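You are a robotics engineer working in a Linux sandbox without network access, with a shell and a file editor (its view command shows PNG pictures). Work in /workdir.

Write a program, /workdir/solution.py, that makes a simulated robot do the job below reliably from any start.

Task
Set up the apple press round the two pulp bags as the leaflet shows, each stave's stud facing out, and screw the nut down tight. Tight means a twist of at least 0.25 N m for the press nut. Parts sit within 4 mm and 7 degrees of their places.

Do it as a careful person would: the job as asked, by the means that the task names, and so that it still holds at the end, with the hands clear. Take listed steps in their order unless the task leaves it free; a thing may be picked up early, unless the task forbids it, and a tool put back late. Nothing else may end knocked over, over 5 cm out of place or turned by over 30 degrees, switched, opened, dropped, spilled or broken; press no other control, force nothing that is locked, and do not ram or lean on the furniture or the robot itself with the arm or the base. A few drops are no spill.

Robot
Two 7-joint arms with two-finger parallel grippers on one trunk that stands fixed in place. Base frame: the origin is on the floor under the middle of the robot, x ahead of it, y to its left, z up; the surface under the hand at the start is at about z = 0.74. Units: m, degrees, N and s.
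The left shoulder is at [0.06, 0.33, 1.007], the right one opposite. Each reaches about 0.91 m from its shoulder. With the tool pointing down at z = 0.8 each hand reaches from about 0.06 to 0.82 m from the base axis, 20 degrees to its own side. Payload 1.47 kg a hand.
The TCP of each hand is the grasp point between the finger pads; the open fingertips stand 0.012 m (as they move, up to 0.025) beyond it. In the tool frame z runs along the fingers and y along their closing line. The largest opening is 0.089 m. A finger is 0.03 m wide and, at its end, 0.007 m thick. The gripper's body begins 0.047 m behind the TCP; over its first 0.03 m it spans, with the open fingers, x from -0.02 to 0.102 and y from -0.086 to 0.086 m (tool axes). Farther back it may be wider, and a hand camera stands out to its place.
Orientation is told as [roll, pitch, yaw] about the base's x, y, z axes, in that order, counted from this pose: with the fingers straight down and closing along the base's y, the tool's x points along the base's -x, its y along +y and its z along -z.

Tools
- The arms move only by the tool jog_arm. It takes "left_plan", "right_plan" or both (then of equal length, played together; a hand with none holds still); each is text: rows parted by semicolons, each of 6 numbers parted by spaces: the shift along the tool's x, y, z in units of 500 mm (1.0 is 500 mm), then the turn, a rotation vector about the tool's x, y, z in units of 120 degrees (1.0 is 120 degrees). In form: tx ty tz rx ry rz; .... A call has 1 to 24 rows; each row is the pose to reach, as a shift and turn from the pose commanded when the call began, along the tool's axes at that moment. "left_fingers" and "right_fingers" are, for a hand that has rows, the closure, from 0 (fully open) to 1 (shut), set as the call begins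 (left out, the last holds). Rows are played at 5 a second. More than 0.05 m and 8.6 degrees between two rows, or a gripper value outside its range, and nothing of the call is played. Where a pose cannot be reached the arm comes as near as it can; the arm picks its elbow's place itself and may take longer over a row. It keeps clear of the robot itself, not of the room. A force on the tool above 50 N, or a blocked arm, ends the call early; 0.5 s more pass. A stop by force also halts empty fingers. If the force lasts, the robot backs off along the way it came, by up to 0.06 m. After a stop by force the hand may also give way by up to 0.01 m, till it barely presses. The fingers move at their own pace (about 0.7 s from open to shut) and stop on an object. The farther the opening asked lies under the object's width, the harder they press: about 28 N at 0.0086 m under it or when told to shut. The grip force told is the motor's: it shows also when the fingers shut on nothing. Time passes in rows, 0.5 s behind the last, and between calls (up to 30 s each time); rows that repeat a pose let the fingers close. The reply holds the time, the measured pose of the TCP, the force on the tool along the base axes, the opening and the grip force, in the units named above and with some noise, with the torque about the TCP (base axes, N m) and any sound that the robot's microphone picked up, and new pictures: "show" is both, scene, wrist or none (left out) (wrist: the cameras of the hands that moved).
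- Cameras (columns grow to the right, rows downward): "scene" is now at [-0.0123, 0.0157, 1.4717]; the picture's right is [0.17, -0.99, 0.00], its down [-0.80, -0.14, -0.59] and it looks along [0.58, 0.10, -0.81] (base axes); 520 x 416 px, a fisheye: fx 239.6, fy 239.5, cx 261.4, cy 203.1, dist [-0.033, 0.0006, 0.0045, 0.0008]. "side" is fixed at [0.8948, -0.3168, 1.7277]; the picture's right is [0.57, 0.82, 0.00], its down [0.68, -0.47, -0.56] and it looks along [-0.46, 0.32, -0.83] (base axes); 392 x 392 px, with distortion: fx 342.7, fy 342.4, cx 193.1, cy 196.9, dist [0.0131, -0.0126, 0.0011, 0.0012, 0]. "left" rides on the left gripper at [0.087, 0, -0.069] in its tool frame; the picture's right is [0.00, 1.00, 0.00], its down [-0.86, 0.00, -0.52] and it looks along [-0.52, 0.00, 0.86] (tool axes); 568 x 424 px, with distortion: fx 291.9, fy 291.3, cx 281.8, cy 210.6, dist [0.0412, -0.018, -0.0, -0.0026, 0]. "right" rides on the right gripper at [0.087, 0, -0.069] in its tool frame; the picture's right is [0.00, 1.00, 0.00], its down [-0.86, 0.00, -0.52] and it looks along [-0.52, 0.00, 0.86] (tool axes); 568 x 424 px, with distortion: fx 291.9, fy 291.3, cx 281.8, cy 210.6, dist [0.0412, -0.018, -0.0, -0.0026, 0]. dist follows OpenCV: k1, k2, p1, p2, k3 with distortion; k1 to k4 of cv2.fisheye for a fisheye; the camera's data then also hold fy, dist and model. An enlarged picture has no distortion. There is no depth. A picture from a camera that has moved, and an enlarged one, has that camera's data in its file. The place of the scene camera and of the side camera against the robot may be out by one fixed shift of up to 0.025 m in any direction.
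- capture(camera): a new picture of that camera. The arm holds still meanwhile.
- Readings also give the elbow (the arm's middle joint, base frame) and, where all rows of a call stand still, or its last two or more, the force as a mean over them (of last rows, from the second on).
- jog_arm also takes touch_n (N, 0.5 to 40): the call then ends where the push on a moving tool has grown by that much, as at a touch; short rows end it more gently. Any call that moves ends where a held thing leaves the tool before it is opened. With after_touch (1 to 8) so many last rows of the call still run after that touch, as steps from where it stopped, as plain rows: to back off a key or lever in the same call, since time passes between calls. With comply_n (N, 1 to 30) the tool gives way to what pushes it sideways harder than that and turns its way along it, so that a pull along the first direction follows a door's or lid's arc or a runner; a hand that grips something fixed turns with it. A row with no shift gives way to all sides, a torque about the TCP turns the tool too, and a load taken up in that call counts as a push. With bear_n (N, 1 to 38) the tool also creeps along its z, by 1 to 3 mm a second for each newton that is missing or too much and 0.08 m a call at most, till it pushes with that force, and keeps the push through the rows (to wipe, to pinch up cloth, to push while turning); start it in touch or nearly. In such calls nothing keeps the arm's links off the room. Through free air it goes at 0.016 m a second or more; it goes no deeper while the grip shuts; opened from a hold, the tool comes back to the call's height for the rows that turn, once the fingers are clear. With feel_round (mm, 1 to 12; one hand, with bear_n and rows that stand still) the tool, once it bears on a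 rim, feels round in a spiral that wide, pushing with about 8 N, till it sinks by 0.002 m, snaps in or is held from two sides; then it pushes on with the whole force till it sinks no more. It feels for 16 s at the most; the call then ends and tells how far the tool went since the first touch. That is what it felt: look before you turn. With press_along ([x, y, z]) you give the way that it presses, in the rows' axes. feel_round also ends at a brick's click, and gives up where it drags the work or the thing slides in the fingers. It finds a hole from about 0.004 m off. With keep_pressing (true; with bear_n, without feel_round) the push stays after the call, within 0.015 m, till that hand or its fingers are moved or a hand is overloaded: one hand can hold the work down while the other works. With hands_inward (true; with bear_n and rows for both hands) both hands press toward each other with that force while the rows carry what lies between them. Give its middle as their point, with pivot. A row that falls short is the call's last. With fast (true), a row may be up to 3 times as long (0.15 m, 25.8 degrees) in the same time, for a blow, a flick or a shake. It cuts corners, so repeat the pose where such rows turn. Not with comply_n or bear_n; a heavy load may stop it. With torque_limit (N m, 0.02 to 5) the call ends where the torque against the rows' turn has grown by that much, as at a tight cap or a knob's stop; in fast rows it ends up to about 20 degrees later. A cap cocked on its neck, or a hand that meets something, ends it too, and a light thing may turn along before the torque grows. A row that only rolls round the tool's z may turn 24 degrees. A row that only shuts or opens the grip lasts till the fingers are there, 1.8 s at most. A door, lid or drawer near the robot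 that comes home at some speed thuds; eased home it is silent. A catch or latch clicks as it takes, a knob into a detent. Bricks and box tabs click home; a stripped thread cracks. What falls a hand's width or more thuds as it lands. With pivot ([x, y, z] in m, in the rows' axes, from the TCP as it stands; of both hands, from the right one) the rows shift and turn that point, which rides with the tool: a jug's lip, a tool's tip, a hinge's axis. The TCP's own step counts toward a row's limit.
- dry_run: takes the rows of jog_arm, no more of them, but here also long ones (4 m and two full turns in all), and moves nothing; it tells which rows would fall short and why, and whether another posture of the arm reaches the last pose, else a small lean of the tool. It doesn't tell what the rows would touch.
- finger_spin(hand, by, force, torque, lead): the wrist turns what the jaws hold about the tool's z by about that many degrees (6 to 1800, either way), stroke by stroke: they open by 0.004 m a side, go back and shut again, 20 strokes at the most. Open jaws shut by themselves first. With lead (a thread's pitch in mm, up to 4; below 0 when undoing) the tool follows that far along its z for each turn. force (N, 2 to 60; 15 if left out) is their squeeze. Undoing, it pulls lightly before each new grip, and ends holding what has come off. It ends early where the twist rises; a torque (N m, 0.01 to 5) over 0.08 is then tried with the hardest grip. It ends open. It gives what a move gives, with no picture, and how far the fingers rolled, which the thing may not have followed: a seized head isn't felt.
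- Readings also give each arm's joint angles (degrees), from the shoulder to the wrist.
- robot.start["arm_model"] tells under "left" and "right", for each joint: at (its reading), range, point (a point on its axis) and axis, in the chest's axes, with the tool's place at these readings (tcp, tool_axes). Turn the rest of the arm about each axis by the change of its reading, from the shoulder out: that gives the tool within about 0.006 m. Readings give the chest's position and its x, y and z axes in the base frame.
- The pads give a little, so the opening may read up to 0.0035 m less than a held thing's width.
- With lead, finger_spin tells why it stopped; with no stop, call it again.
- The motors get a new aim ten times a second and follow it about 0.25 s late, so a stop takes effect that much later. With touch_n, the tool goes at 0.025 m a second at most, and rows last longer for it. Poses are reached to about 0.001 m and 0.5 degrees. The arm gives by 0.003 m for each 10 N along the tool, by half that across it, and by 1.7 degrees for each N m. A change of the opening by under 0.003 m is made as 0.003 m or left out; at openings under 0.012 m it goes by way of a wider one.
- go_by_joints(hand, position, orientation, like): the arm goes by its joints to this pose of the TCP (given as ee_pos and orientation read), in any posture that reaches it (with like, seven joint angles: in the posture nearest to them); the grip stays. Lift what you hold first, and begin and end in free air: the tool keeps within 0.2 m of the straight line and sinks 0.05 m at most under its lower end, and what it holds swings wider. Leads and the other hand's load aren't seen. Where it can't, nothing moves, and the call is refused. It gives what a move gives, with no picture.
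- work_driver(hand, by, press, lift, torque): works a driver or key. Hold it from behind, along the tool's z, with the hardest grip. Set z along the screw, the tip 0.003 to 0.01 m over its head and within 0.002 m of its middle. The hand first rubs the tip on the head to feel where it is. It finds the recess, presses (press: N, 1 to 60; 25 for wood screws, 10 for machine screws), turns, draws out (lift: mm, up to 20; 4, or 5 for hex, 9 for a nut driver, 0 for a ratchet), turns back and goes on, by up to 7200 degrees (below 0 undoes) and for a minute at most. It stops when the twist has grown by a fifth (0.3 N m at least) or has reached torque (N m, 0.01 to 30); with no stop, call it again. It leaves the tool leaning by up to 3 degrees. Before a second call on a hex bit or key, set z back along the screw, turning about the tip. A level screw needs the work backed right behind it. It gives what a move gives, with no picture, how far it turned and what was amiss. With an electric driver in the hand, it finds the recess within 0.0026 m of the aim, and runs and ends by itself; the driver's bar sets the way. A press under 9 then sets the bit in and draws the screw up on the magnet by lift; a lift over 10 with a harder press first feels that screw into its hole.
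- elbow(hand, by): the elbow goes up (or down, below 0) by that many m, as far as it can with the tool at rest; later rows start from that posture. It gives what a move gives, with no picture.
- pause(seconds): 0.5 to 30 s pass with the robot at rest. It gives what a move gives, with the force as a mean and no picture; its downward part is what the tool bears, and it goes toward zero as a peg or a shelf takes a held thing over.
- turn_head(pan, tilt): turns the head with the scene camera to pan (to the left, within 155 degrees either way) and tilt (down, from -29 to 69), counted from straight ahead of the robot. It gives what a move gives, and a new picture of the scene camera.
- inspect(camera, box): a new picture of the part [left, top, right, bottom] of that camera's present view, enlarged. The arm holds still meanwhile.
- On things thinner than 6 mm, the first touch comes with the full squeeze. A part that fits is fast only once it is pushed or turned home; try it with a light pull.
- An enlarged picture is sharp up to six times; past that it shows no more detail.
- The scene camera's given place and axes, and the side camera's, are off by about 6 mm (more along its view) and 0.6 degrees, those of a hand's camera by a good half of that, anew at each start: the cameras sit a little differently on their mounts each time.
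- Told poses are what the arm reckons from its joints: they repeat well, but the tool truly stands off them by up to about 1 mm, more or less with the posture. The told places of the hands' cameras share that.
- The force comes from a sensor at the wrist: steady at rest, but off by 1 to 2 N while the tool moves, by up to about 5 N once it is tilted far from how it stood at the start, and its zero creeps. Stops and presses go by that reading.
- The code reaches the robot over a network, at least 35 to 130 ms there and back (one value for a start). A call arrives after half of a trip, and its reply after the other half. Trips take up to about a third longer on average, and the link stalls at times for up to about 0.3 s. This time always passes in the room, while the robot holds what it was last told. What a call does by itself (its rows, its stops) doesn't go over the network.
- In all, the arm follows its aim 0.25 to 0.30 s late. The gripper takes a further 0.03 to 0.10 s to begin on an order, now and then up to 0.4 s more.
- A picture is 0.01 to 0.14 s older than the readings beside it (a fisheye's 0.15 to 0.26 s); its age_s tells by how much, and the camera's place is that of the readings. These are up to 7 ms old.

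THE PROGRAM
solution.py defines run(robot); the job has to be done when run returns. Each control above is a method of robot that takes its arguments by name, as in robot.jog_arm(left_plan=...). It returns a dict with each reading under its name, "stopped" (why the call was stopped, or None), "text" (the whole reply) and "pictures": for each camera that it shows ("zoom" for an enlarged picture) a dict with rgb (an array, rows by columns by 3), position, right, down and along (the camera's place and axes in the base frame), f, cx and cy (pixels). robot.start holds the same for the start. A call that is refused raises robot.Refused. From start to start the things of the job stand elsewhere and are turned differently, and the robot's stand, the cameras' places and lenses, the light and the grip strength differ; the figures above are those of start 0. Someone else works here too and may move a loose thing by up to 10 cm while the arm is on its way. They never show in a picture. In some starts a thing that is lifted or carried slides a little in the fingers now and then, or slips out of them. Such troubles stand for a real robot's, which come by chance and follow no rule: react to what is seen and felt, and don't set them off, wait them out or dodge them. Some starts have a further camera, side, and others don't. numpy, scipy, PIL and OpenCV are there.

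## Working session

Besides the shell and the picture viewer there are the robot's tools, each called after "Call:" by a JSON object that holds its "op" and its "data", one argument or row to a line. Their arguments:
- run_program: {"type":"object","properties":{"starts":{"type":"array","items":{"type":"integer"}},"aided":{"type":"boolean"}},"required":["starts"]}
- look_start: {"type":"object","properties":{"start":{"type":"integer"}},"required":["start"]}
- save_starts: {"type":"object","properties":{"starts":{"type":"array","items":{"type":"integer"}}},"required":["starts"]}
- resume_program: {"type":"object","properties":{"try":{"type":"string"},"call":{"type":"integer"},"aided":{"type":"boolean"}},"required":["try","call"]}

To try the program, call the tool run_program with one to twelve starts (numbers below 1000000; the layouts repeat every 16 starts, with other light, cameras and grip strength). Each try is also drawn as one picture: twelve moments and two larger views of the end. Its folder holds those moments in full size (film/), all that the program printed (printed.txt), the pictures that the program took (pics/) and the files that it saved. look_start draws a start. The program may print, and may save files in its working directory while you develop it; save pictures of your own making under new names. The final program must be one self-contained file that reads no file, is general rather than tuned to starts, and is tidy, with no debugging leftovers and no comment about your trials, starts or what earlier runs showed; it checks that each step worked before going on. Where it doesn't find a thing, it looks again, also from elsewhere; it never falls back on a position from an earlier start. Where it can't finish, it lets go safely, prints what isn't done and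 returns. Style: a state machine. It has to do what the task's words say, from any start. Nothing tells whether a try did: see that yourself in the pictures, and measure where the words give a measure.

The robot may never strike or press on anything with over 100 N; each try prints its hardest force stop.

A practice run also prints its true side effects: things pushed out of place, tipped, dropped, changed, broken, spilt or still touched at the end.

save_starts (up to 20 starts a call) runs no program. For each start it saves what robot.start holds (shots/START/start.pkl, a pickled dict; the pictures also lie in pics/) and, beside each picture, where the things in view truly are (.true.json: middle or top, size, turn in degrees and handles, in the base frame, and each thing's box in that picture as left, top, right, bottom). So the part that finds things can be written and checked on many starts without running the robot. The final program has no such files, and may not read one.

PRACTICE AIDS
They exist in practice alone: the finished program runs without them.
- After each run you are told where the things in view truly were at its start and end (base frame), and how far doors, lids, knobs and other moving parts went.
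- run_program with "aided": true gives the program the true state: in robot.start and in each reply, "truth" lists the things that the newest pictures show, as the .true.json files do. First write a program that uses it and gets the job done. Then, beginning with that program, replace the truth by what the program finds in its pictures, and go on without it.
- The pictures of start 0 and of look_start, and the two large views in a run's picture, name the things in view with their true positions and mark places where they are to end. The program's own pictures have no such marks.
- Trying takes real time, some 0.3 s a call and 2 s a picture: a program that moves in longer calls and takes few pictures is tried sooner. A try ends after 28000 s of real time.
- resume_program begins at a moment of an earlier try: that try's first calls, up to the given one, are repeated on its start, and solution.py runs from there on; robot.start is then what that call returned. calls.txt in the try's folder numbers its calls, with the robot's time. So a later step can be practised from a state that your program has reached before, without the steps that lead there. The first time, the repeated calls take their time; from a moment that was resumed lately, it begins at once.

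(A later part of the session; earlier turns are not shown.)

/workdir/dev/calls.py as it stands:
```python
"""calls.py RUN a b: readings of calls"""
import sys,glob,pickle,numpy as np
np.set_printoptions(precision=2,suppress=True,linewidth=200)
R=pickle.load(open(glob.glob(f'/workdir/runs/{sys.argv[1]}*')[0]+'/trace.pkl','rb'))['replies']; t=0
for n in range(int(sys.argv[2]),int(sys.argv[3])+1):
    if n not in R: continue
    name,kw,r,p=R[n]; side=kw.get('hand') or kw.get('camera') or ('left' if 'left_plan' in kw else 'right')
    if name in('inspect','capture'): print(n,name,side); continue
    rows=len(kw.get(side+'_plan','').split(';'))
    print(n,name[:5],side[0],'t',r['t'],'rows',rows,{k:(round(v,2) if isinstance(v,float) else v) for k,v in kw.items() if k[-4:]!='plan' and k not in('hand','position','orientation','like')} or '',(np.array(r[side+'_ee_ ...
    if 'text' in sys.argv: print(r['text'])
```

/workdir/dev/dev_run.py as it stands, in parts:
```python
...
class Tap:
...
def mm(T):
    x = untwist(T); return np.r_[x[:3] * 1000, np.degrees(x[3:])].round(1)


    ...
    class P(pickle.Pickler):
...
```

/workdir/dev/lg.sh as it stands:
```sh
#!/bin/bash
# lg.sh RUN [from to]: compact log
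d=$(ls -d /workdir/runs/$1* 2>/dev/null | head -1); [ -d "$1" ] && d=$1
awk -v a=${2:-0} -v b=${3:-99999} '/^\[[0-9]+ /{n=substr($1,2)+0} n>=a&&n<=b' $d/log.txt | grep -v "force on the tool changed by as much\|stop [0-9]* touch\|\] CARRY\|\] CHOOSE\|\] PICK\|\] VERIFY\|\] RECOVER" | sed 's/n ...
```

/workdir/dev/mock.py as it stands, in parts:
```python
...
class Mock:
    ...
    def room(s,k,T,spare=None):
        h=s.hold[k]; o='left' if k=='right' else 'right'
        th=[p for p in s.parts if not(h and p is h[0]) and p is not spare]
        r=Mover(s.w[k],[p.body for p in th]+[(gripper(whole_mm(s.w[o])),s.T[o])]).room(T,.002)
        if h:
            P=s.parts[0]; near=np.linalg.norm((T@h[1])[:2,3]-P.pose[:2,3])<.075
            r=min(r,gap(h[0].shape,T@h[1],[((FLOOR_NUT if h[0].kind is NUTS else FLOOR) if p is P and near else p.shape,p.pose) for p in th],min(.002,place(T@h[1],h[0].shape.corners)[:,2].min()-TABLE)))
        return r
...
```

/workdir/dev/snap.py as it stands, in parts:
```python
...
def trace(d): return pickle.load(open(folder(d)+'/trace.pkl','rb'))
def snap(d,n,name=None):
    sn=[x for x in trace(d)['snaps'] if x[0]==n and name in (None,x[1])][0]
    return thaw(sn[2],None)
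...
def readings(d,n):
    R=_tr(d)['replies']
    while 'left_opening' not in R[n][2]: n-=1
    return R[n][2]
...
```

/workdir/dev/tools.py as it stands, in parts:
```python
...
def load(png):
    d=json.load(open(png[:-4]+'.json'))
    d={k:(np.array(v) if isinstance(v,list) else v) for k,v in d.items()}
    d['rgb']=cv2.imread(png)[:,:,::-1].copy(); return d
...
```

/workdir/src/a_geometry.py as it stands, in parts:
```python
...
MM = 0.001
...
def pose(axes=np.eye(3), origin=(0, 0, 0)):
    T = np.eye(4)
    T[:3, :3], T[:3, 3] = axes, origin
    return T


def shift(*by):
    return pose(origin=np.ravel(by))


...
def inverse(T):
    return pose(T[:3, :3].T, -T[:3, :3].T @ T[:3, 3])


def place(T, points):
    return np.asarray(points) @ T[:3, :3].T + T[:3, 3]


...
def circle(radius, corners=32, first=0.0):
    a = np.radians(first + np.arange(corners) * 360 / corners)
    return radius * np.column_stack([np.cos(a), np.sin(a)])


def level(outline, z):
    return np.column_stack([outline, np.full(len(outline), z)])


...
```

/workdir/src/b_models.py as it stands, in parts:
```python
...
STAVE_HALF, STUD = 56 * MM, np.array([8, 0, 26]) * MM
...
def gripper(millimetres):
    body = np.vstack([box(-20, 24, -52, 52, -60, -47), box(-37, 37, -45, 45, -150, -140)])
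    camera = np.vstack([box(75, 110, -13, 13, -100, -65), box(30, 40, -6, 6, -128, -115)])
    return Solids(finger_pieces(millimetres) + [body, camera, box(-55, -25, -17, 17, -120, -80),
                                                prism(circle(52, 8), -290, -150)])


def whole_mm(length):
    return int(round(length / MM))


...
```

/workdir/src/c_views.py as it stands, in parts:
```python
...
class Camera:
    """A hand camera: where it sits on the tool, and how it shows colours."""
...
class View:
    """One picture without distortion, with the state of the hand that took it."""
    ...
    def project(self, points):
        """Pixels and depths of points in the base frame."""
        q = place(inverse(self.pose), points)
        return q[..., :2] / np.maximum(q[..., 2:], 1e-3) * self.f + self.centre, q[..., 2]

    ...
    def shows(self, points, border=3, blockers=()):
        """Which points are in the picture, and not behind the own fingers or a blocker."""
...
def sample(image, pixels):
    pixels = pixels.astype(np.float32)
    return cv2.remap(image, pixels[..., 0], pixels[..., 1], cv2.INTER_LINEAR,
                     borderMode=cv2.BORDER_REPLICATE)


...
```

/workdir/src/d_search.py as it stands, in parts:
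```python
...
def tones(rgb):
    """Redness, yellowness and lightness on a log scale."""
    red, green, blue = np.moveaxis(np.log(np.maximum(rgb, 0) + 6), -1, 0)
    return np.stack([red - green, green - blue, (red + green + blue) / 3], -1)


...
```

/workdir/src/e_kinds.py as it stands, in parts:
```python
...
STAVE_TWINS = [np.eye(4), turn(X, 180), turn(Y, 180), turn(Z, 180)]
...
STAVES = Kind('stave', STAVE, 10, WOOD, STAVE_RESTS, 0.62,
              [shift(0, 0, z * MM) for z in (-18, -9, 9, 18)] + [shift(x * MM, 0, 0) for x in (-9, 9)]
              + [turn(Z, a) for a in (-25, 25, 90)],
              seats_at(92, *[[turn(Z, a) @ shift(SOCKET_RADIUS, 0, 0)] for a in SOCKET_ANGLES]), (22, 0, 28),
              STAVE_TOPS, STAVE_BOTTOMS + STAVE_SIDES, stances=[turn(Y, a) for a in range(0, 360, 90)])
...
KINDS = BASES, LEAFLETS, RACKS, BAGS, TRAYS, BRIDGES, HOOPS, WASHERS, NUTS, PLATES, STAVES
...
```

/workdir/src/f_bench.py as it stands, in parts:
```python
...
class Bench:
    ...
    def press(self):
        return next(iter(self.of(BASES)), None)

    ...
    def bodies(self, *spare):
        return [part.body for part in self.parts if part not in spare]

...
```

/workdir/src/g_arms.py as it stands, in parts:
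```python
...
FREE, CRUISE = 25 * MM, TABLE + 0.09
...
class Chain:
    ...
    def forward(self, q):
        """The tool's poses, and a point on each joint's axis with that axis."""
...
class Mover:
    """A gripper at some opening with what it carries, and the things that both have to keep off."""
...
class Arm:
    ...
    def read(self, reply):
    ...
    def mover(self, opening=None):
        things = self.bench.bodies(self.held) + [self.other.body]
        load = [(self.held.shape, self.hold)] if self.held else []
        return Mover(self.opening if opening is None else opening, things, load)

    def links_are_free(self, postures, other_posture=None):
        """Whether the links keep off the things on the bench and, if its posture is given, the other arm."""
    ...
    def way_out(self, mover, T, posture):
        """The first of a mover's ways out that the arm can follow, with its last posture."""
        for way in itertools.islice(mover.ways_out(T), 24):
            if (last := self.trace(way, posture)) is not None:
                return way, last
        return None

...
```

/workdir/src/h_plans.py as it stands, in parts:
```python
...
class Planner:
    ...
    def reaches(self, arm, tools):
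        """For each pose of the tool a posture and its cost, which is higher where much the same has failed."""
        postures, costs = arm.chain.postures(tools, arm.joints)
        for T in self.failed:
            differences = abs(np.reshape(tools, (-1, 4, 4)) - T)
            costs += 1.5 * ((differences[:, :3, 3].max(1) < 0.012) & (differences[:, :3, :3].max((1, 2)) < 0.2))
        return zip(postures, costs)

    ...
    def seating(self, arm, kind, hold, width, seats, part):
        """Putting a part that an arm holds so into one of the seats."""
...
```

View /workdir/tmp/a.png

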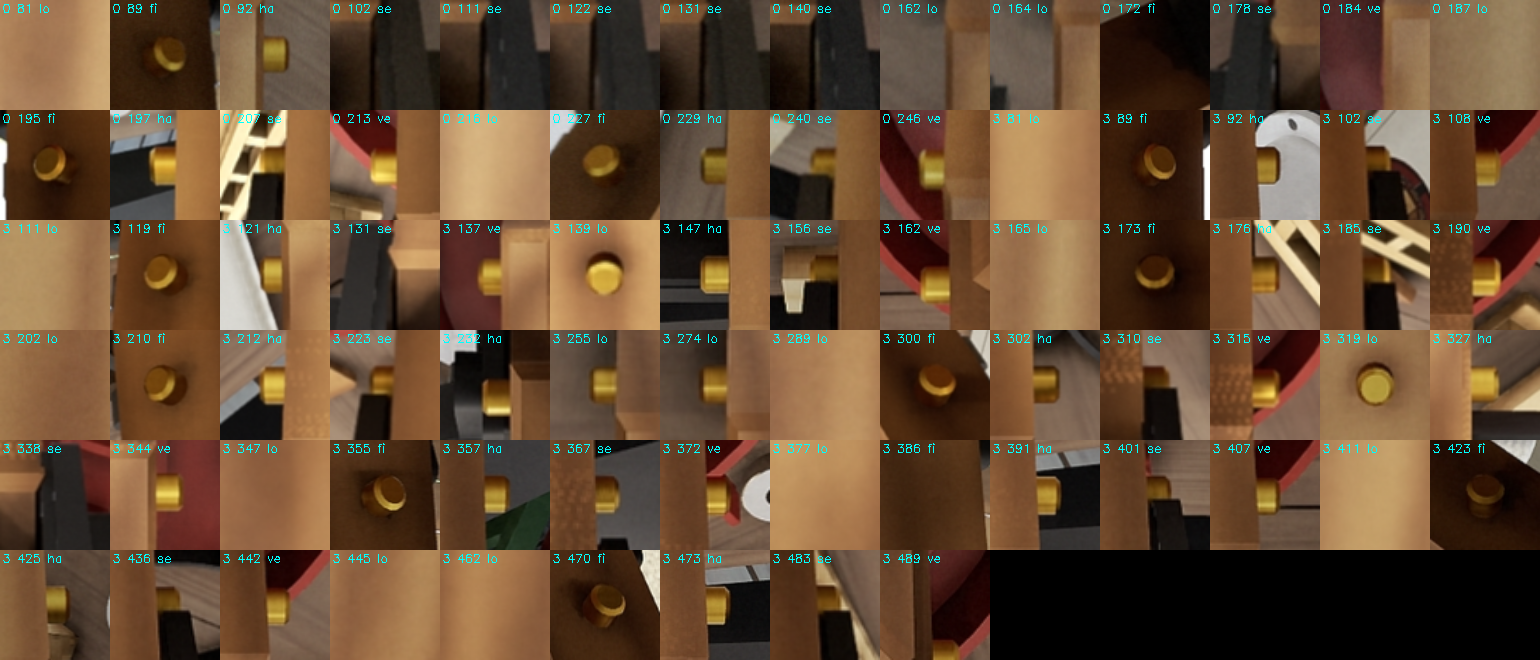

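```bash
cd /workdir && cat > tmp/st2.py <<'E'
exec(open('/workdir/dev/snap.py').read())
note=lambda *a:None
KN={k.name:k for k in KINDS}
recs=pickle.load(open('tmp/studs.pkl','rb'))
PTS=STUD+np.vstack([level(circle(r,6,f),x)[:,[2,0,1]] for x in(-1.5,0,1.5,2.5) for r,f in((1,30),(2.4,0))])*MM
rows=[]
for d,k,name,pic,cam,tool,op,T,o,p in recs:
    c=Camera.__new__(Camera); c.__dict__.update(cam); v=View(pic,c,tool,op)
    bl=[(gripper(whole_mm(a)),U) for U,a in o]+[(KN[n].shape,U) for n,U in p]
    s=f'{d[-1]} {k:3} {name[:4]} '
    for tw in STAVE_TWINS:
        U=T@tw; P=place(U,PTS); ok=v.shows(P,3,bl+[(BOARD,U)])
        if ok.sum()<12: s+='|      -        '; continue
        t=tones(sample(v.smooth,v.project(P[ok])[0][None])[0])-c.table_tone
        b=t[:,1]-1.2*t[:,0]
        s+=f'|{np.median(t[:,0]):5.2f}{np.median(t[:,1]):5.2f}{np.percentile(b,60):5.2f}'
    print(s)
E
OMP_NUM_THREADS=1 python3 tmp/st2.py
```

```text
0  81 look |      -        |      -        | 0.09 0.21 0.10| 0.16 0.18-0.00
0  89 find | 0.37 1.29 0.86| 0.33 0.49 0.11|      -        |      -        
0  92 hand | 0.06 0.81 0.74| 0.02 0.02-0.01| 0.03 0.03 0.01| 0.03 0.01-0.02
0 102 seat |      -        | 0.25 0.32 0.07| 0.17 0.35 0.13|      -        
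0 111 seat |      -        | 0.18 0.22 0.01| 0.12 0.23 0.10|      -        
0 122 seat |      -        | 0.23 0.27-0.00| 0.18 0.26 0.05|      -        
0 131 seat |      -        | 0.22 0.29 0.02| 0.15 0.28 0.10|      -        
0 140 seat |      -        | 0.17 0.19-0.02| 0.13 0.22 0.07|      -        
0 162 look | 0.01-0.00-0.01| 0.02 0.02-0.01| 0.03 0.03-0.01| 0.10 0.75 0.67
0 164 look | 0.00-0.00-0.00| 0.03 0.02 0.00| 0.02 0.03-0.00| 0.11 0.78 0.69
0 172 find | 0.59 0.39-0.30| 0.51 0.63 0.05|      -        |      -        
0 178 seat |      -        | 0.75 0.14-0.39| 0.52 0.00-0.46|      -        
0 184 veri | 0.44-0.10-0.61| 0.43-0.07-0.60| 0.20 0.07-0.21| 0.03 0.74 0.70
0 187 look |      -        |      -        | 0.10 0.21 0.10| 0.05 0.18 0.12
0 195 find | 0.32 1.28 0.92| 0.41 0.65 0.17|      -        |      -        
0 197 hand | 0.12 0.93 0.81|-0.02-0.01 0.02|      -        |-0.13-0.11 0.04
0 207 seat | 0.17 0.96 0.80| 0.13-0.01-0.09| 0.46-0.11-0.64| 0.05 0.16 0.10
0 213 veri | 0.07 0.80 0.74| 0.41-0.11-0.60| 0.34-0.07-0.39| 0.45 0.24-0.27
0 216 look |      -        |      -        | 0.05 0.20 0.14| 0.07 0.19 0.12
0 227 find | 0.24 1.06 0.77| 0.29 0.40 0.06|      -        |      -        
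0 229 hand | 0.10 0.86 0.74| 0.02 0.01-0.00|      -        |-0.12-0.07 0.07
0 240 seat | 0.18 0.91 0.73| 0.37-0.01-0.38| 0.62-0.08-0.81|-0.01-0.02 0.00
0 246 veri | 0.08 0.80 0.68| 0.43-0.12-0.58| 0.44-0.10-0.59| 0.97-0.06-1.14
3  81 look |      -        |      -        | 0.02 0.23 0.21| 0.04 0.21 0.18
3  89 find | 0.35 1.15 0.76| 0.48 0.61 0.06|      -        |      -        
3  92 hand | 0.08 0.80 0.76|-0.16-0.18 0.02|      -        |-0.11-0.14 0.01
3 102 seat | 0.27 1.04 0.81| 0.09 0.02-0.03| 0.60-0.06-0.77|-0.01 0.02 0.03
3 108 veri | 0.10 0.88 0.78| 0.70-0.06-0.86| 0.45-0.12-0.62| 0.94-0.03-1.11
3 111 look |      -        |      -        | 0.09 0.20 0.10| 0.02 0.19 0.17
3 119 find | 0.27 1.20 0.88| 0.30 0.52 0.17|      -        |      -        
3 121 hand | 0.04 0.72 0.75| 0.05 0.05 0.00| 0.01 0.00-0.01| 0.01-0.00-0.00
3 131 seat |      -        | 0.84 0.10-0.71| 0.50-0.08-0.67|      -        
3 137 veri | 0.04 0.71 0.74| 0.44 0.05-0.20| 0.14-0.09-0.25| 0.10-0.09-0.21
3 139 look |-0.00 0.77 0.79| 0.10 0.22 0.11|      -        |      -        
3 147 hand |-0.03 0.73 0.77|      -        |-0.19-0.12 0.09|-0.18-0.21 0.04
3 156 seat | 0.15 0.96 0.79| 0.22 0.00-0.13| 0.61-0.03-0.77| 0.01 0.21 0.19
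3 162 veri | 0.31 0.93 0.73| 0.52-0.07-0.69|      -        |      -        
3 165 look |      -        |      -        | 0.09 0.22 0.12| 0.00 0.18 0.19
3 173 find | 0.50 1.08 0.61| 0.49 0.48-0.10|      -        |      -        
3 176 hand | 0.15 0.95 0.77| 0.05 0.23 0.20|      -        |-0.12-0.08 0.06
3 185 seat | 0.19 1.08 0.86| 0.41-0.03-0.33| 0.58-0.09-0.78| 0.01 0.19 0.17
3 190 veri | 0.15 1.06 0.82| 0.55-0.09-0.75| 0.06-0.10-0.16| 0.07 0.00-0.04
3 202 look |      -        |      -        | 0.12 0.17 0.03| 0.15 0.20 0.01
3 210 find | 0.27 1.17 0.85| 0.26 0.46 0.15|      -        |      -        
3 212 hand |-0.01 0.69 0.73|-0.20-0.16 0.08|      -        |-0.11-0.09 0.05
3 223 seat | 0.18 0.86 0.67| 1.26 0.05-1.27| 0.60-0.07-0.76|-0.03-0.02 0.02
3 232 hand | 0.27 0.72 0.60|-0.17-0.15 0.05|-0.16-0.13 0.06| 0.27 0.26-0.04
3 255 look | 0.02 0.74 0.73|-0.01-0.01 0.01| 0.00 0.00 0.00|-0.01 0.01 0.02
3 274 look | 0.09 0.77 0.69| 0.01 0.01 0.00| 0.01 0.02-0.00| 0.03 0.02 0.00
3 289 look |      -        |      -        | 0.10 0.20 0.08| 0.06 0.18 0.11
3 300 find | 0.49 1.17 0.66| 0.30 0.50 0.15|      -        |      -        
3 302 hand | 0.16 1.06 0.88|-0.02-0.03 0.01|      -        | 0.01 0.21 0.19
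3 310 seat | 0.28 1.13 0.78| 0.26-0.02-0.18| 0.57-0.08-0.77| 0.08 0.17 0.11
3 315 veri | 0.20 0.95 0.76| 0.45-0.08-0.60| 0.41-0.07-0.50| 0.26 0.08-0.09
3 319 look |-0.06 0.68 0.77| 0.05 0.20 0.15|      -        |      -        
3 327 hand |-0.01 0.73 0.76| 0.01 0.00-0.01| 0.09 0.11 0.05| 0.00-0.01 0.02
3 338 seat |      -        | 0.79 0.01-0.85| 0.44 0.01-0.50|      -        
3 344 veri |-0.04 0.66 0.71| 0.48-0.05-0.64| 0.15 0.20 0.03| 0.12-0.06-0.13
3 347 look |      -        |      -        | 0.13 0.24 0.10| 0.17 0.19-0.01
3 355 find | 0.39 1.21 0.80| 0.25 0.32 0.03|      -        |      -        
3 357 hand | 0.04 0.79 0.77|-0.16-0.20 0.00|      -        |-0.13-0.13 0.03
3 367 seat | 0.12 0.90 0.75|-0.01-0.02 0.04| 1.19 0.04-1.36|-0.14-0.16 0.02
3 372 veri | 0.08 0.80 0.75| 0.51-0.06-0.66| 0.48-0.08-0.61| 0.37 0.19-0.23
3 377 look |      -        |      -        | 0.17 0.25 0.05| 0.11 0.23 0.11
3 386 find | 0.27 0.42 0.11| 0.38 1.05 0.65|      -        |      -        
3 391 hand | 0.05 0.78 0.77|-0.18-0.12 0.09|      -        |-0.02-0.12-0.09
3 401 seat | 0.17 0.90 0.72| 0.04 0.00-0.03| 0.59-0.06-0.78|-0.01 0.01 0.03
3 407 veri | 0.03 0.77 0.76| 0.61-0.07-0.78| 0.48-0.13-0.67| 0.31 0.01-0.19
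3 411 look |      -        |      -        | 0.06 0.21 0.14|-0.00 0.21 0.22
3 423 find | 0.53 0.93 0.44| 0.54 0.45-0.18|      -        |      -        
3 425 hand | 0.05 0.75 0.76| 0.04-0.02-0.05|      -        |-0.08 0.01 0.11
3 436 seat | 0.17 0.92 0.78| 0.03 0.00-0.01| 0.87 0.02-1.01|-0.01-0.02-0.01
3 442 veri | 0.06 0.80 0.75| 0.58-0.07-0.75| 0.28-0.14-0.25| 0.03-0.03-0.04
3 445 look |      -        |      -        | 0.08 0.25 0.16| 0.09 0.22 0.12
3 462 look |      -        |      -        | 0.09 0.25 0.15| 0.13 0.24 0.09
3 470 find | 0.30 1.19 0.86| 0.33 0.47 0.08|      -        |      -        
3 473 hand | 0.04 0.78 0.76|-0.17-0.11 0.10|      -        |-0.16-0.15 0.04
3 483 seat | 0.21 0.96 0.77| 0.11-0.01-0.09| 0.64-0.05-0.80|-0.01 0.01 0.03
3 489 veri | 0.81-0.03-0.98| 0.47-0.09-0.65|      -        |      -        
```

```bash
cd /workdir && W=200 dev/lg.sh 012_start3 430 520; W=200 dev/lg.sh 012_start0 234 262 | head -30; python3 dev/calls.py 012_start3 446 453; python3 dev/calls.py 012_start3 275 279; cat > tmp/d5.py <<'E'
exec(open('/workdir/dev/snap.py').read())
job=snap('012_start3',228,'carry'); arm=job.holder; part=arm.held
print(job.seats, part.stud_seen, mm(inverse(arm.hold)))
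print(job.planner.seating(arm,part.kind,arm.hold,arm.width,job.seats,part)[0])
T=STAVES.seats[4][0]; tool=job.bench.press.pose@T@inverse(arm.hold); things=job.bench.bodies(part)
(posture,cost),=job.planner.reaches(arm,[tool]); print(cost,np.degrees(posture))
for slack in (5,4,3,0): print(slack,Mover(arm.width+2*slack*MM,things).room(tool,3*MM))
print(arm.links_are_free(posture[None]), arm.trace([tool],posture) is not None)
over=tool@arm.hold@shift(STAVES.entry)@inverse(arm.hold)
print(bool(arm.way_out(Mover(arm.width,things,[(STAVE,arm.hold)]),over,posture)), bool(arm.way_out(Mover(0.02,things+[(STAVE,tool@arm.hold)]),tool,posture)))
E
OMP_NUM_THREADS=1 python3 tmp/d5.py
```

```text
[430 t=842,136] SEAT Placing r stave at [386 -293 946] tip [526 -147 893] z [-0.29 -0.21 -0.93] o0.02 seat 8
 load stave q 0.878 n 84 [-0.1 0.6 0.4 0.2 0.2 0.1]
 press press base q 0.896 n 194 [-0.2 0.3 0. 0. -0. -0. ]
 feel True [-2. 0.1 -6.9 0.1 -0.1 -0. ] [1.9 0.2 1.3] [0.15 0.07 -0.07]
 seated stave True q 0.851 n 108 [-0.2 -0.3 0.7 0.9 0.1 -0.2]
[442 t=863,144] LOOK Pick r stave at [597 97 749] tip [-26 0 -19] z [-0.32 0.37 -0.87] o0.039 way 2
 stud False flip 0 [None, None, 0.04, 0.03]
 refit stave True q 0.83 c 0.96 n 92 [0.3 -0.2 0. 0.3 0. -2.6]
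 ease [-0.1 0.4 0.3 -0.1 -0.1 0.1] [1.3 -0.6 0. ]
 grip 30.0 [1.1 -0.8 0.2] [-0.2 -0.2 0.5]
 stop 449 stopped in row 5 (right hand): the held thing left the tool; the commanded pose is now the measured one
 SETBACK the stave left the right hand
[451 t=883,144] SURVEY 
 found press:1 leafl:1 rack:2 bag:2 tray:1 bridg:1 hoop:1 washe:1 nut:1 half :2 stave:10 
[459 t=894,149] LOOK Pick l stave at [604 78 746] tip [-20 0 -4] z [0.01 0.08 -1. ] o0.039 way 2
 stud False flip 0 [None, None, 0.02, 0.03]
 refit stave True q 0.865 c 0.996 n 101 [-1.1 0.1 -0.8 0.1 0.8 0. ]
 ease [0.2 -0. -0.2 -0.2 0.1 -0. ] [-0.5 0.2 0.2]
 grip 30.0 [-0.5 0. 0.3] [0. -1.2 0.8]
[466 t=911,152] FIND_STUD HandOver l stave at [603 77 867] tip [394 106 954] z [-0.45 -0.79 -0.42]
 load stave q 0.912 n 117 [6.5 0.3 0.3 0.1 1.7 0.3]
 stud True flip 0 [1.12, 0.09, None, None]
[470 t=921,155] HAND_OVER HandOver l stave at [381 83 945] tip [394 106 953] z [-0.45 -0.78 -0.42]
 load stave q 0.873 n 103 [-0.6 0. 0. 0.1 0.2 -0.2]
 ease [-0.4 0.5 0.5 -0.2 -0.2 -0.1] [1.3 -0.9 -0.1]
 grip 10.0 [1. -0.6 0. ] [0. -2. 0.4]
[478 t=935,155] SEAT Placing r stave at [381 83 946] tip [546 -114 892] z [-0.12 -0.34 -0.93] o0.02 seat 9
 load stave q 0.861 n 85 [0.2 0. 0.2 -0.1 0.2 -0.1]
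 press press base q 0.863 n 137 [-0.1 -0.3 -0. 0. -0. -0.1]
 feel True [-2.3 -0.1 -6.6 0.1 -0. 0.1] [1.1 -0.6 1.4] [0.1 0.08 -0.07]
 seated stave True q 0.802 n 80 [-0.2 -0.2 0.4 1. -0.2 -0.2]
[489 t=953,156] LOOK Pick r hoop at [361 -334 748] tip [0 91 26] z [-0. 0. -1.] o0.027 way 2
 refit hoop True q 0.834 c 0.704 n 245 [0.3 0.1 -0.1 0. -0. -0.2]
 ease [0.4 0.6 -0.9 -0.4 -0.1 -0.1] [0.8 -0.7 0.5]
 grip 18.0 [0.7 -0.9 0.7] [-0.3 -0.4 0.6]
[496 t=965,156] SEAT Placing r hoop at [361 -333 868] tip [486 -9 888] z [0. -0.01 -1. ] o0.028 seat 0
 load hoop q 0.773 n 68 [0.1 0.8 -0.6 0.9 0.2 0.7]
 press press base q 0.846 n 287 [0.1 -0.1 0.2 0. -0. -0. ]
 feel True [0.5 -0. -6.6 0.2 -0.5 -0.1] [0.7 -0.8 -1.7] [0.27 0.15 -0.01]
 seated hoop False q 0.3 n 170 [0.2 -0.3 -0.5 -1.1 1.3 -0.3]
 seated hoop False q 0.32 n 560 [-0.1 -0. -0.2 0.7 0. -0.5]
 SETBACK the hoop does not sit right
[510 t=983,157] SURVEY 
 found press:1 leafl:1 rack:2 bag:2 tray:1 bridg:1 hoop:1 washe:1 nut:1 half :2 stave:10 
[518 t=995,161] LOOK Pick l hoop at [485 -100 869] tip [0 91 27] z [-0. -0. -1.] o0.027 way 2
 refit hoop False q 0.307 n 92 [-0.9 -1.6 -0. -0. 0. -1.3]
 SETBACK the hoop is not where it was
[234 t=519,120] SEAT Placing r stave at [383 238 948] tip [452 103 893] z [-0.29 -0.21 -0.93] o0.02 seat 3
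 load stave q 0.862 n 86 [0. -0.8 -0.4 -1. 0.3 -0.1]
 press press base q 0.868 n 212 [0.1 -0.5 -0.1 0. -0. -0.1]
 feel True [-1.8 -0.4 -6. 0.2 0.6 -0.1] [0.1 0.6 1. ] [-0.04 -0.11 0.03]
 feel False [3.3 1.4 16.3 0.1 0.3 -0. ] [-0.1 0.5 0.4] [-0.09 -0.08 0.03]
 seated stave True q 0.87 n 108 [0.8 -0.4 0.6 -0.8 0.2 0. ]
[246 t=544,124] LOOK Pick r stave at [426 -374 749] tip [24 0 -11] z [-0.25 0.01 -0.97] o0.039 way 2
 SETBACK the right arm has no clear way
 feel False [44.6 0.8 111.4 0. 0. 0. ] [-0.4 0.8 0.2] [-0.14 -0.1 0.05]
[248 t=550,124] SURVEY 
 feel False [41.2 0.6 108.2 0. 0. 0. ] [-0.4 0.1 0.6] [-0.01 -0.11 0.03]
 found press:1 leafl:1 rack:2 bag:2 tray:1 bridg:1 hoop:1 washe:1 nut:1 half :2 stave:10 
[250 t=552,130] LOOK Pick r stave at [426 -374 749] tip [22 0 -12] z [-0.01 -0.03 -1. ] o0.039 way 2
 SETBACK the right arm has no clear way
 feel False [38.3 1.3 104.1 0.1 0.3 -0. ] [-0.2 0.6 0.4] [-0.07 -0.08 0.04]
[254 t=562,130] SURVEY 
 feel False [43.8 1.2 111.4 0. 0. 0. ] [-0.3 0.4 0.7] [-0.05 -0.1 0.04]
 found press:1 leafl:1 rack:2 bag:2 tray:1 bridg:1 hoop:1 washe:1 nut:1 half :2 stave:10 
[256 t=565,136] LOOK Pick r stave at [441 -191 759] tip [18 0 4] z [0.2 -0.04 -0.98] o0.039 way 3
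 SETBACK the right arm has no clear way
 feel False [41.4 0.9 107.1 -0. 0.1 -0. ] [0.1 0.5 0.4] [-0.07 -0.03 0.01]
[259 t=574,136] SURVEY 
 feel False [40.5 1.6 108.8 0. 0.1 -0. ] [0. 0.7 0.3] [-0.1 -0.05 0.04]
 found press:1 leafl:1 rack:2 bag:2 tray:1 bridg:1 hoop:1 washe:1 nut:1 half :2 stave:10 
[261 t=577,142] LOOK Pick l stave at [628 168 746] tip [-20 0 -4] z [-0.06 0.11 -0.99] o0.039 way 2
 SETBACK the right arm has no clear way
 feel False [38. 1.4 105.7 0. 0.1 -0. ] [0.3 0.4 0.6] [-0.05 -0.02 0.02]
446 jog_a r t 875.2 rows 8 {'right_fingers': 0.56} [601.3  74.5 799.2] [ -23.8   13.3 -115.2] F [ 1.1 -0.6 -0.1] M [0.07 0.19 0.04] w 0.0389 
447 jog_a r t 876.8 rows 5 {'touch_n': 6} [601.5  74.7 774.9] [ -23.6   12.9 -115.1] F [ 1.3 -0.6  0. ] M [0.07 0.21 0.04] w 0.0389 
448 jog_a r t 877.8 rows 1 {'right_fingers': 1.0} [601.5  74.7 775. ] [ -23.6   12.9 -115.1] F [ 1.1 -0.8  0.2] M [0.1  0.19 0.04] w 0.03 
449 jog_a r t 879.6 rows 10  [602.   75.2 866.1] [ -23.6   12.9 -115.1] F [ 1.3 -0.3 -0.2] M [0.04 0.23 0.05] w 0.0 stopped in row 5 (right hand): the held thing left the tool;
450 pause r t 880.7 rows 1 {'seconds': 0.5} [602.   75.2 865.9] [ -23.6   12.9 -115.1] F [ 1.3 -0.7  0. ] M [0.08 0.22 0.05] w 0.0 
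451 jog_a r t 882.6 rows 6  [602.1  75.3 895.6] [ -23.6   12.9 -115.1] F [ 1.3 -0.6 -0.2] M [0.09 0.22 0.04] w 0.0 
452 go_by r t 885.5 rows 1  [ 319.6 -511.6 1067.1] [ -6.1  30.6 177.6] F [-0.2 -1.3  0.6] M [0.15 0.05 0.06] w 0.0 
453 jog_a l t 886.8 rows 1 {'left_fingers': 0.0} [ 320.1  510.5 1066.2] [   6.    30.7 -177.4] F [ 0.  -0.7  0.6] M [0.1  0.05 0.08] w 0.0888 
275 jog_a r t 537.5 rows 5 {'right_fingers': 0.79} [ 575.  -303.   893.1] [   0.3   16.4 -179.6] F [-0.3 -0.7  0.5] M [0.1  0.01 0.01] w 0.0196 
276 jog_a r t 539.7 rows 8 {'touch_n': 6} [ 575.5 -302.8  856.5] [  -0.3   16.8 -179.8] F [ 0.  -0.8  0.6] M [0.12 0.04 0.02] w 0.0196 
277 jog_a r t 540.8 rows 1 {'right_fingers': 1.0} [ 575.6 -302.8  856.8] [  -0.3   16.8 -179.8] F [-0.1 -0.9  1. ] M [0.11 0.02 0.02] w 0.01 
278 jog_a r t 542.2 rows 10  [ 575.  -302.7  939.8] [  -0.3   16.8 -179.8] F [-0.1 -0.9  0.4] M [0.13 0.03 0.03] w 0.0 stopped in row 5 (right hand): the held thing left the tool;
279 pause r t 543.4 rows 1 {'seconds': 0.5} [ 575.  -302.7  940.1] [  -0.3   16.8 -179.8] F [ 0.  -0.7  0.5] M [0.1  0.04 0.01] w 0.0 
[4] True [   0.    -4.1   61.  -115.7  116.1   21.6]
inf
1.8122149836398622 [ 37.31  14.36   4.84 115.14  26.32  44.81  95.95]
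5 0.002913336174414807
4 0.003
3 0.003
0 0.003
False True
True True
```

```bash
cd /workdir && python3 dev/calls.py 012_start0 238 249 200 | cut -c1-330; cat > tmp/d5.py <<'E'
exec(open('/workdir/dev/snap.py').read())
for n in (240,242,244,245,248): print(n, readings('012_start0',n)['right_joint angles'])
job=snap('012_start0',246,'look'); arm=job.arms[1]
print(np.degrees(arm.chain.low),np.degrees(arm.chain.high))
t,p,a=arm.chain.forward(arm.joints[None]); print(np.linalg.norm(p[0,5]-p[0,1]))
print(arm.mover().room(arm.tool,0.05,CRUISE), arm.way_out(arm.mover(),arm.tool,arm.joints))
print(trace('012_start0')['replies'][245][2]['text'][:600])
E
OMP_NUM_THREADS=1 python3 tmp/d5.py
```

```text
238 jog_a r t 530.2 rows 6  [418.3 120.8 942.8] [   0.   -21.  -144.3] F [0.  0.3 0.2] M [-0.05 -0.05  0.02] w 0.0101 
239 jog_a r t 532.1 rows 6  [439.2 120.2 921. ] [   0.   -21.  -144.3] F [-0.4  0.4  0.3] M [-0.05 -0.14  0.03] w 0.0101 
240 inspect right
241 jog_a r t 534.1 rows 6  [453.5 102.4 921.6] [  -0.1  -22.2 -144.1] F [0.  0.2 0.5] M [-0.03 -0.08  0.01] w 0.0101 
242 jog_a r t 536.7 rows 9 {'touch_n': 5} [453.2 102.9 893.8] [  -0.6  -21.4 -143.9] F [0.1 0.6 1. ] M [-0.04 -0.11  0.03] w 0.0101 stopped in row 9 (right hand): the force on the tool changed by as much as was asked; the commanded pose now lies on the row's line, as far along as the tool got
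243 jog_a r t 537.8 rows 1 {'right_fingers': 0.78} [452.3 102.8 893.8] [  -0.3  -22.1 -144. ] F [-0.3  0.5  0.6] M [-0.06 -0.1   0.03] w 0.0199 
244 jog_a r t 543.3 rows 24 {'touch_n': 12} [451.8 101.  993.9] [  -0.4  -21.8 -144. ] F [0.  0.6 0.7] M [-0.09 -0.06  0.03] w 0.0199 
245 jog_a r t 544.4 rows 1 {'touch_n': 12} [450.6  99.9 997.5] [  -0.4  -21.8 -144. ] F [-0.1  0.5  0.4] M [-0.09 -0.08  0.03] w 0.0199 
246 inspect right
247 pause r t 548.6 rows 1 {'seconds': 0.5} [450.7  99.8 997.6] [  -0.4  -21.8 -144. ] F [-0.3  0.7  0.7] M [-0.09 -0.1   0.04] w 0.0199 
248 jog_a r t 549.6 rows 24 {'touch_n': 12} [450.7  99.8 997.6] [  -0.4  -21.8 -144. ] F [-0.4  0.8  0.2] M [-0.14 -0.1   0.05] w 0.0199 
249 jog_a r t 550.9 rows 24 {'touch_n': 12} [ 449.    98.8 1001.8] [  -0.4  -21.8 -144. ] F [-0.4  0.1  0.6] M [-0.01 -0.11  0.03] w 0.0199 
240 [46.3, 47.9, 3.3, 52.7, 2.3, 99.9, 13.2]
242 [44.2, 47.4, 3.2, 57.9, 2.1, 95.6, 10.6]
244 [44.7, 56.8, 4.1, 24.8, 1.4, 119.8, 12.2]
245 [44.8, 57.7, 4.1, 22.5, 1.4, 121.1, 12.3]
248 [44.8, 57.7, 4.1, 22.6, 1.4, 121.1, 12.2]
[-175. -116. -175.   -3. -175.  -95. -175.] [175. 118. 175. 181. 175. 178. 175.]
0.6487532908343773
0.03230741292388365 None
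t: 544.4
left_ee_pos: [0.3209, 0.5113, 1.0671]
left_orientation: [6.0, 30.4, -177.3]
left_contact_force: [0.6, 0.4, -0.1]
left_moment: [-0.06, 0.12, -0.04]
left_opening: 0.0441
left_gripper_force: 0.0
left_joint angles: [-30.8, -50.3, -15.1, 148.1, 13.9, 62.1, -46.0]
left_elbow: [-0.1131, 0.2429, 1.233]
right_ee_pos: [0.4506, 0.0999, 0.9975]
right_orientation: [-0.4, -21.8, -144.0]
right_contact_force: [-0.1, 0.5, 0.4]
right_moment: [-0.09, -0.08, 0.03]
right_opening: 0.0199
right_gripper_force: 0.0
right_joint angles: [44.8, 57.7, 4.1, 22.5, 1.4, 121.1, 12.3]
right_elbow: [0.2531, -0.1332, 1.
```

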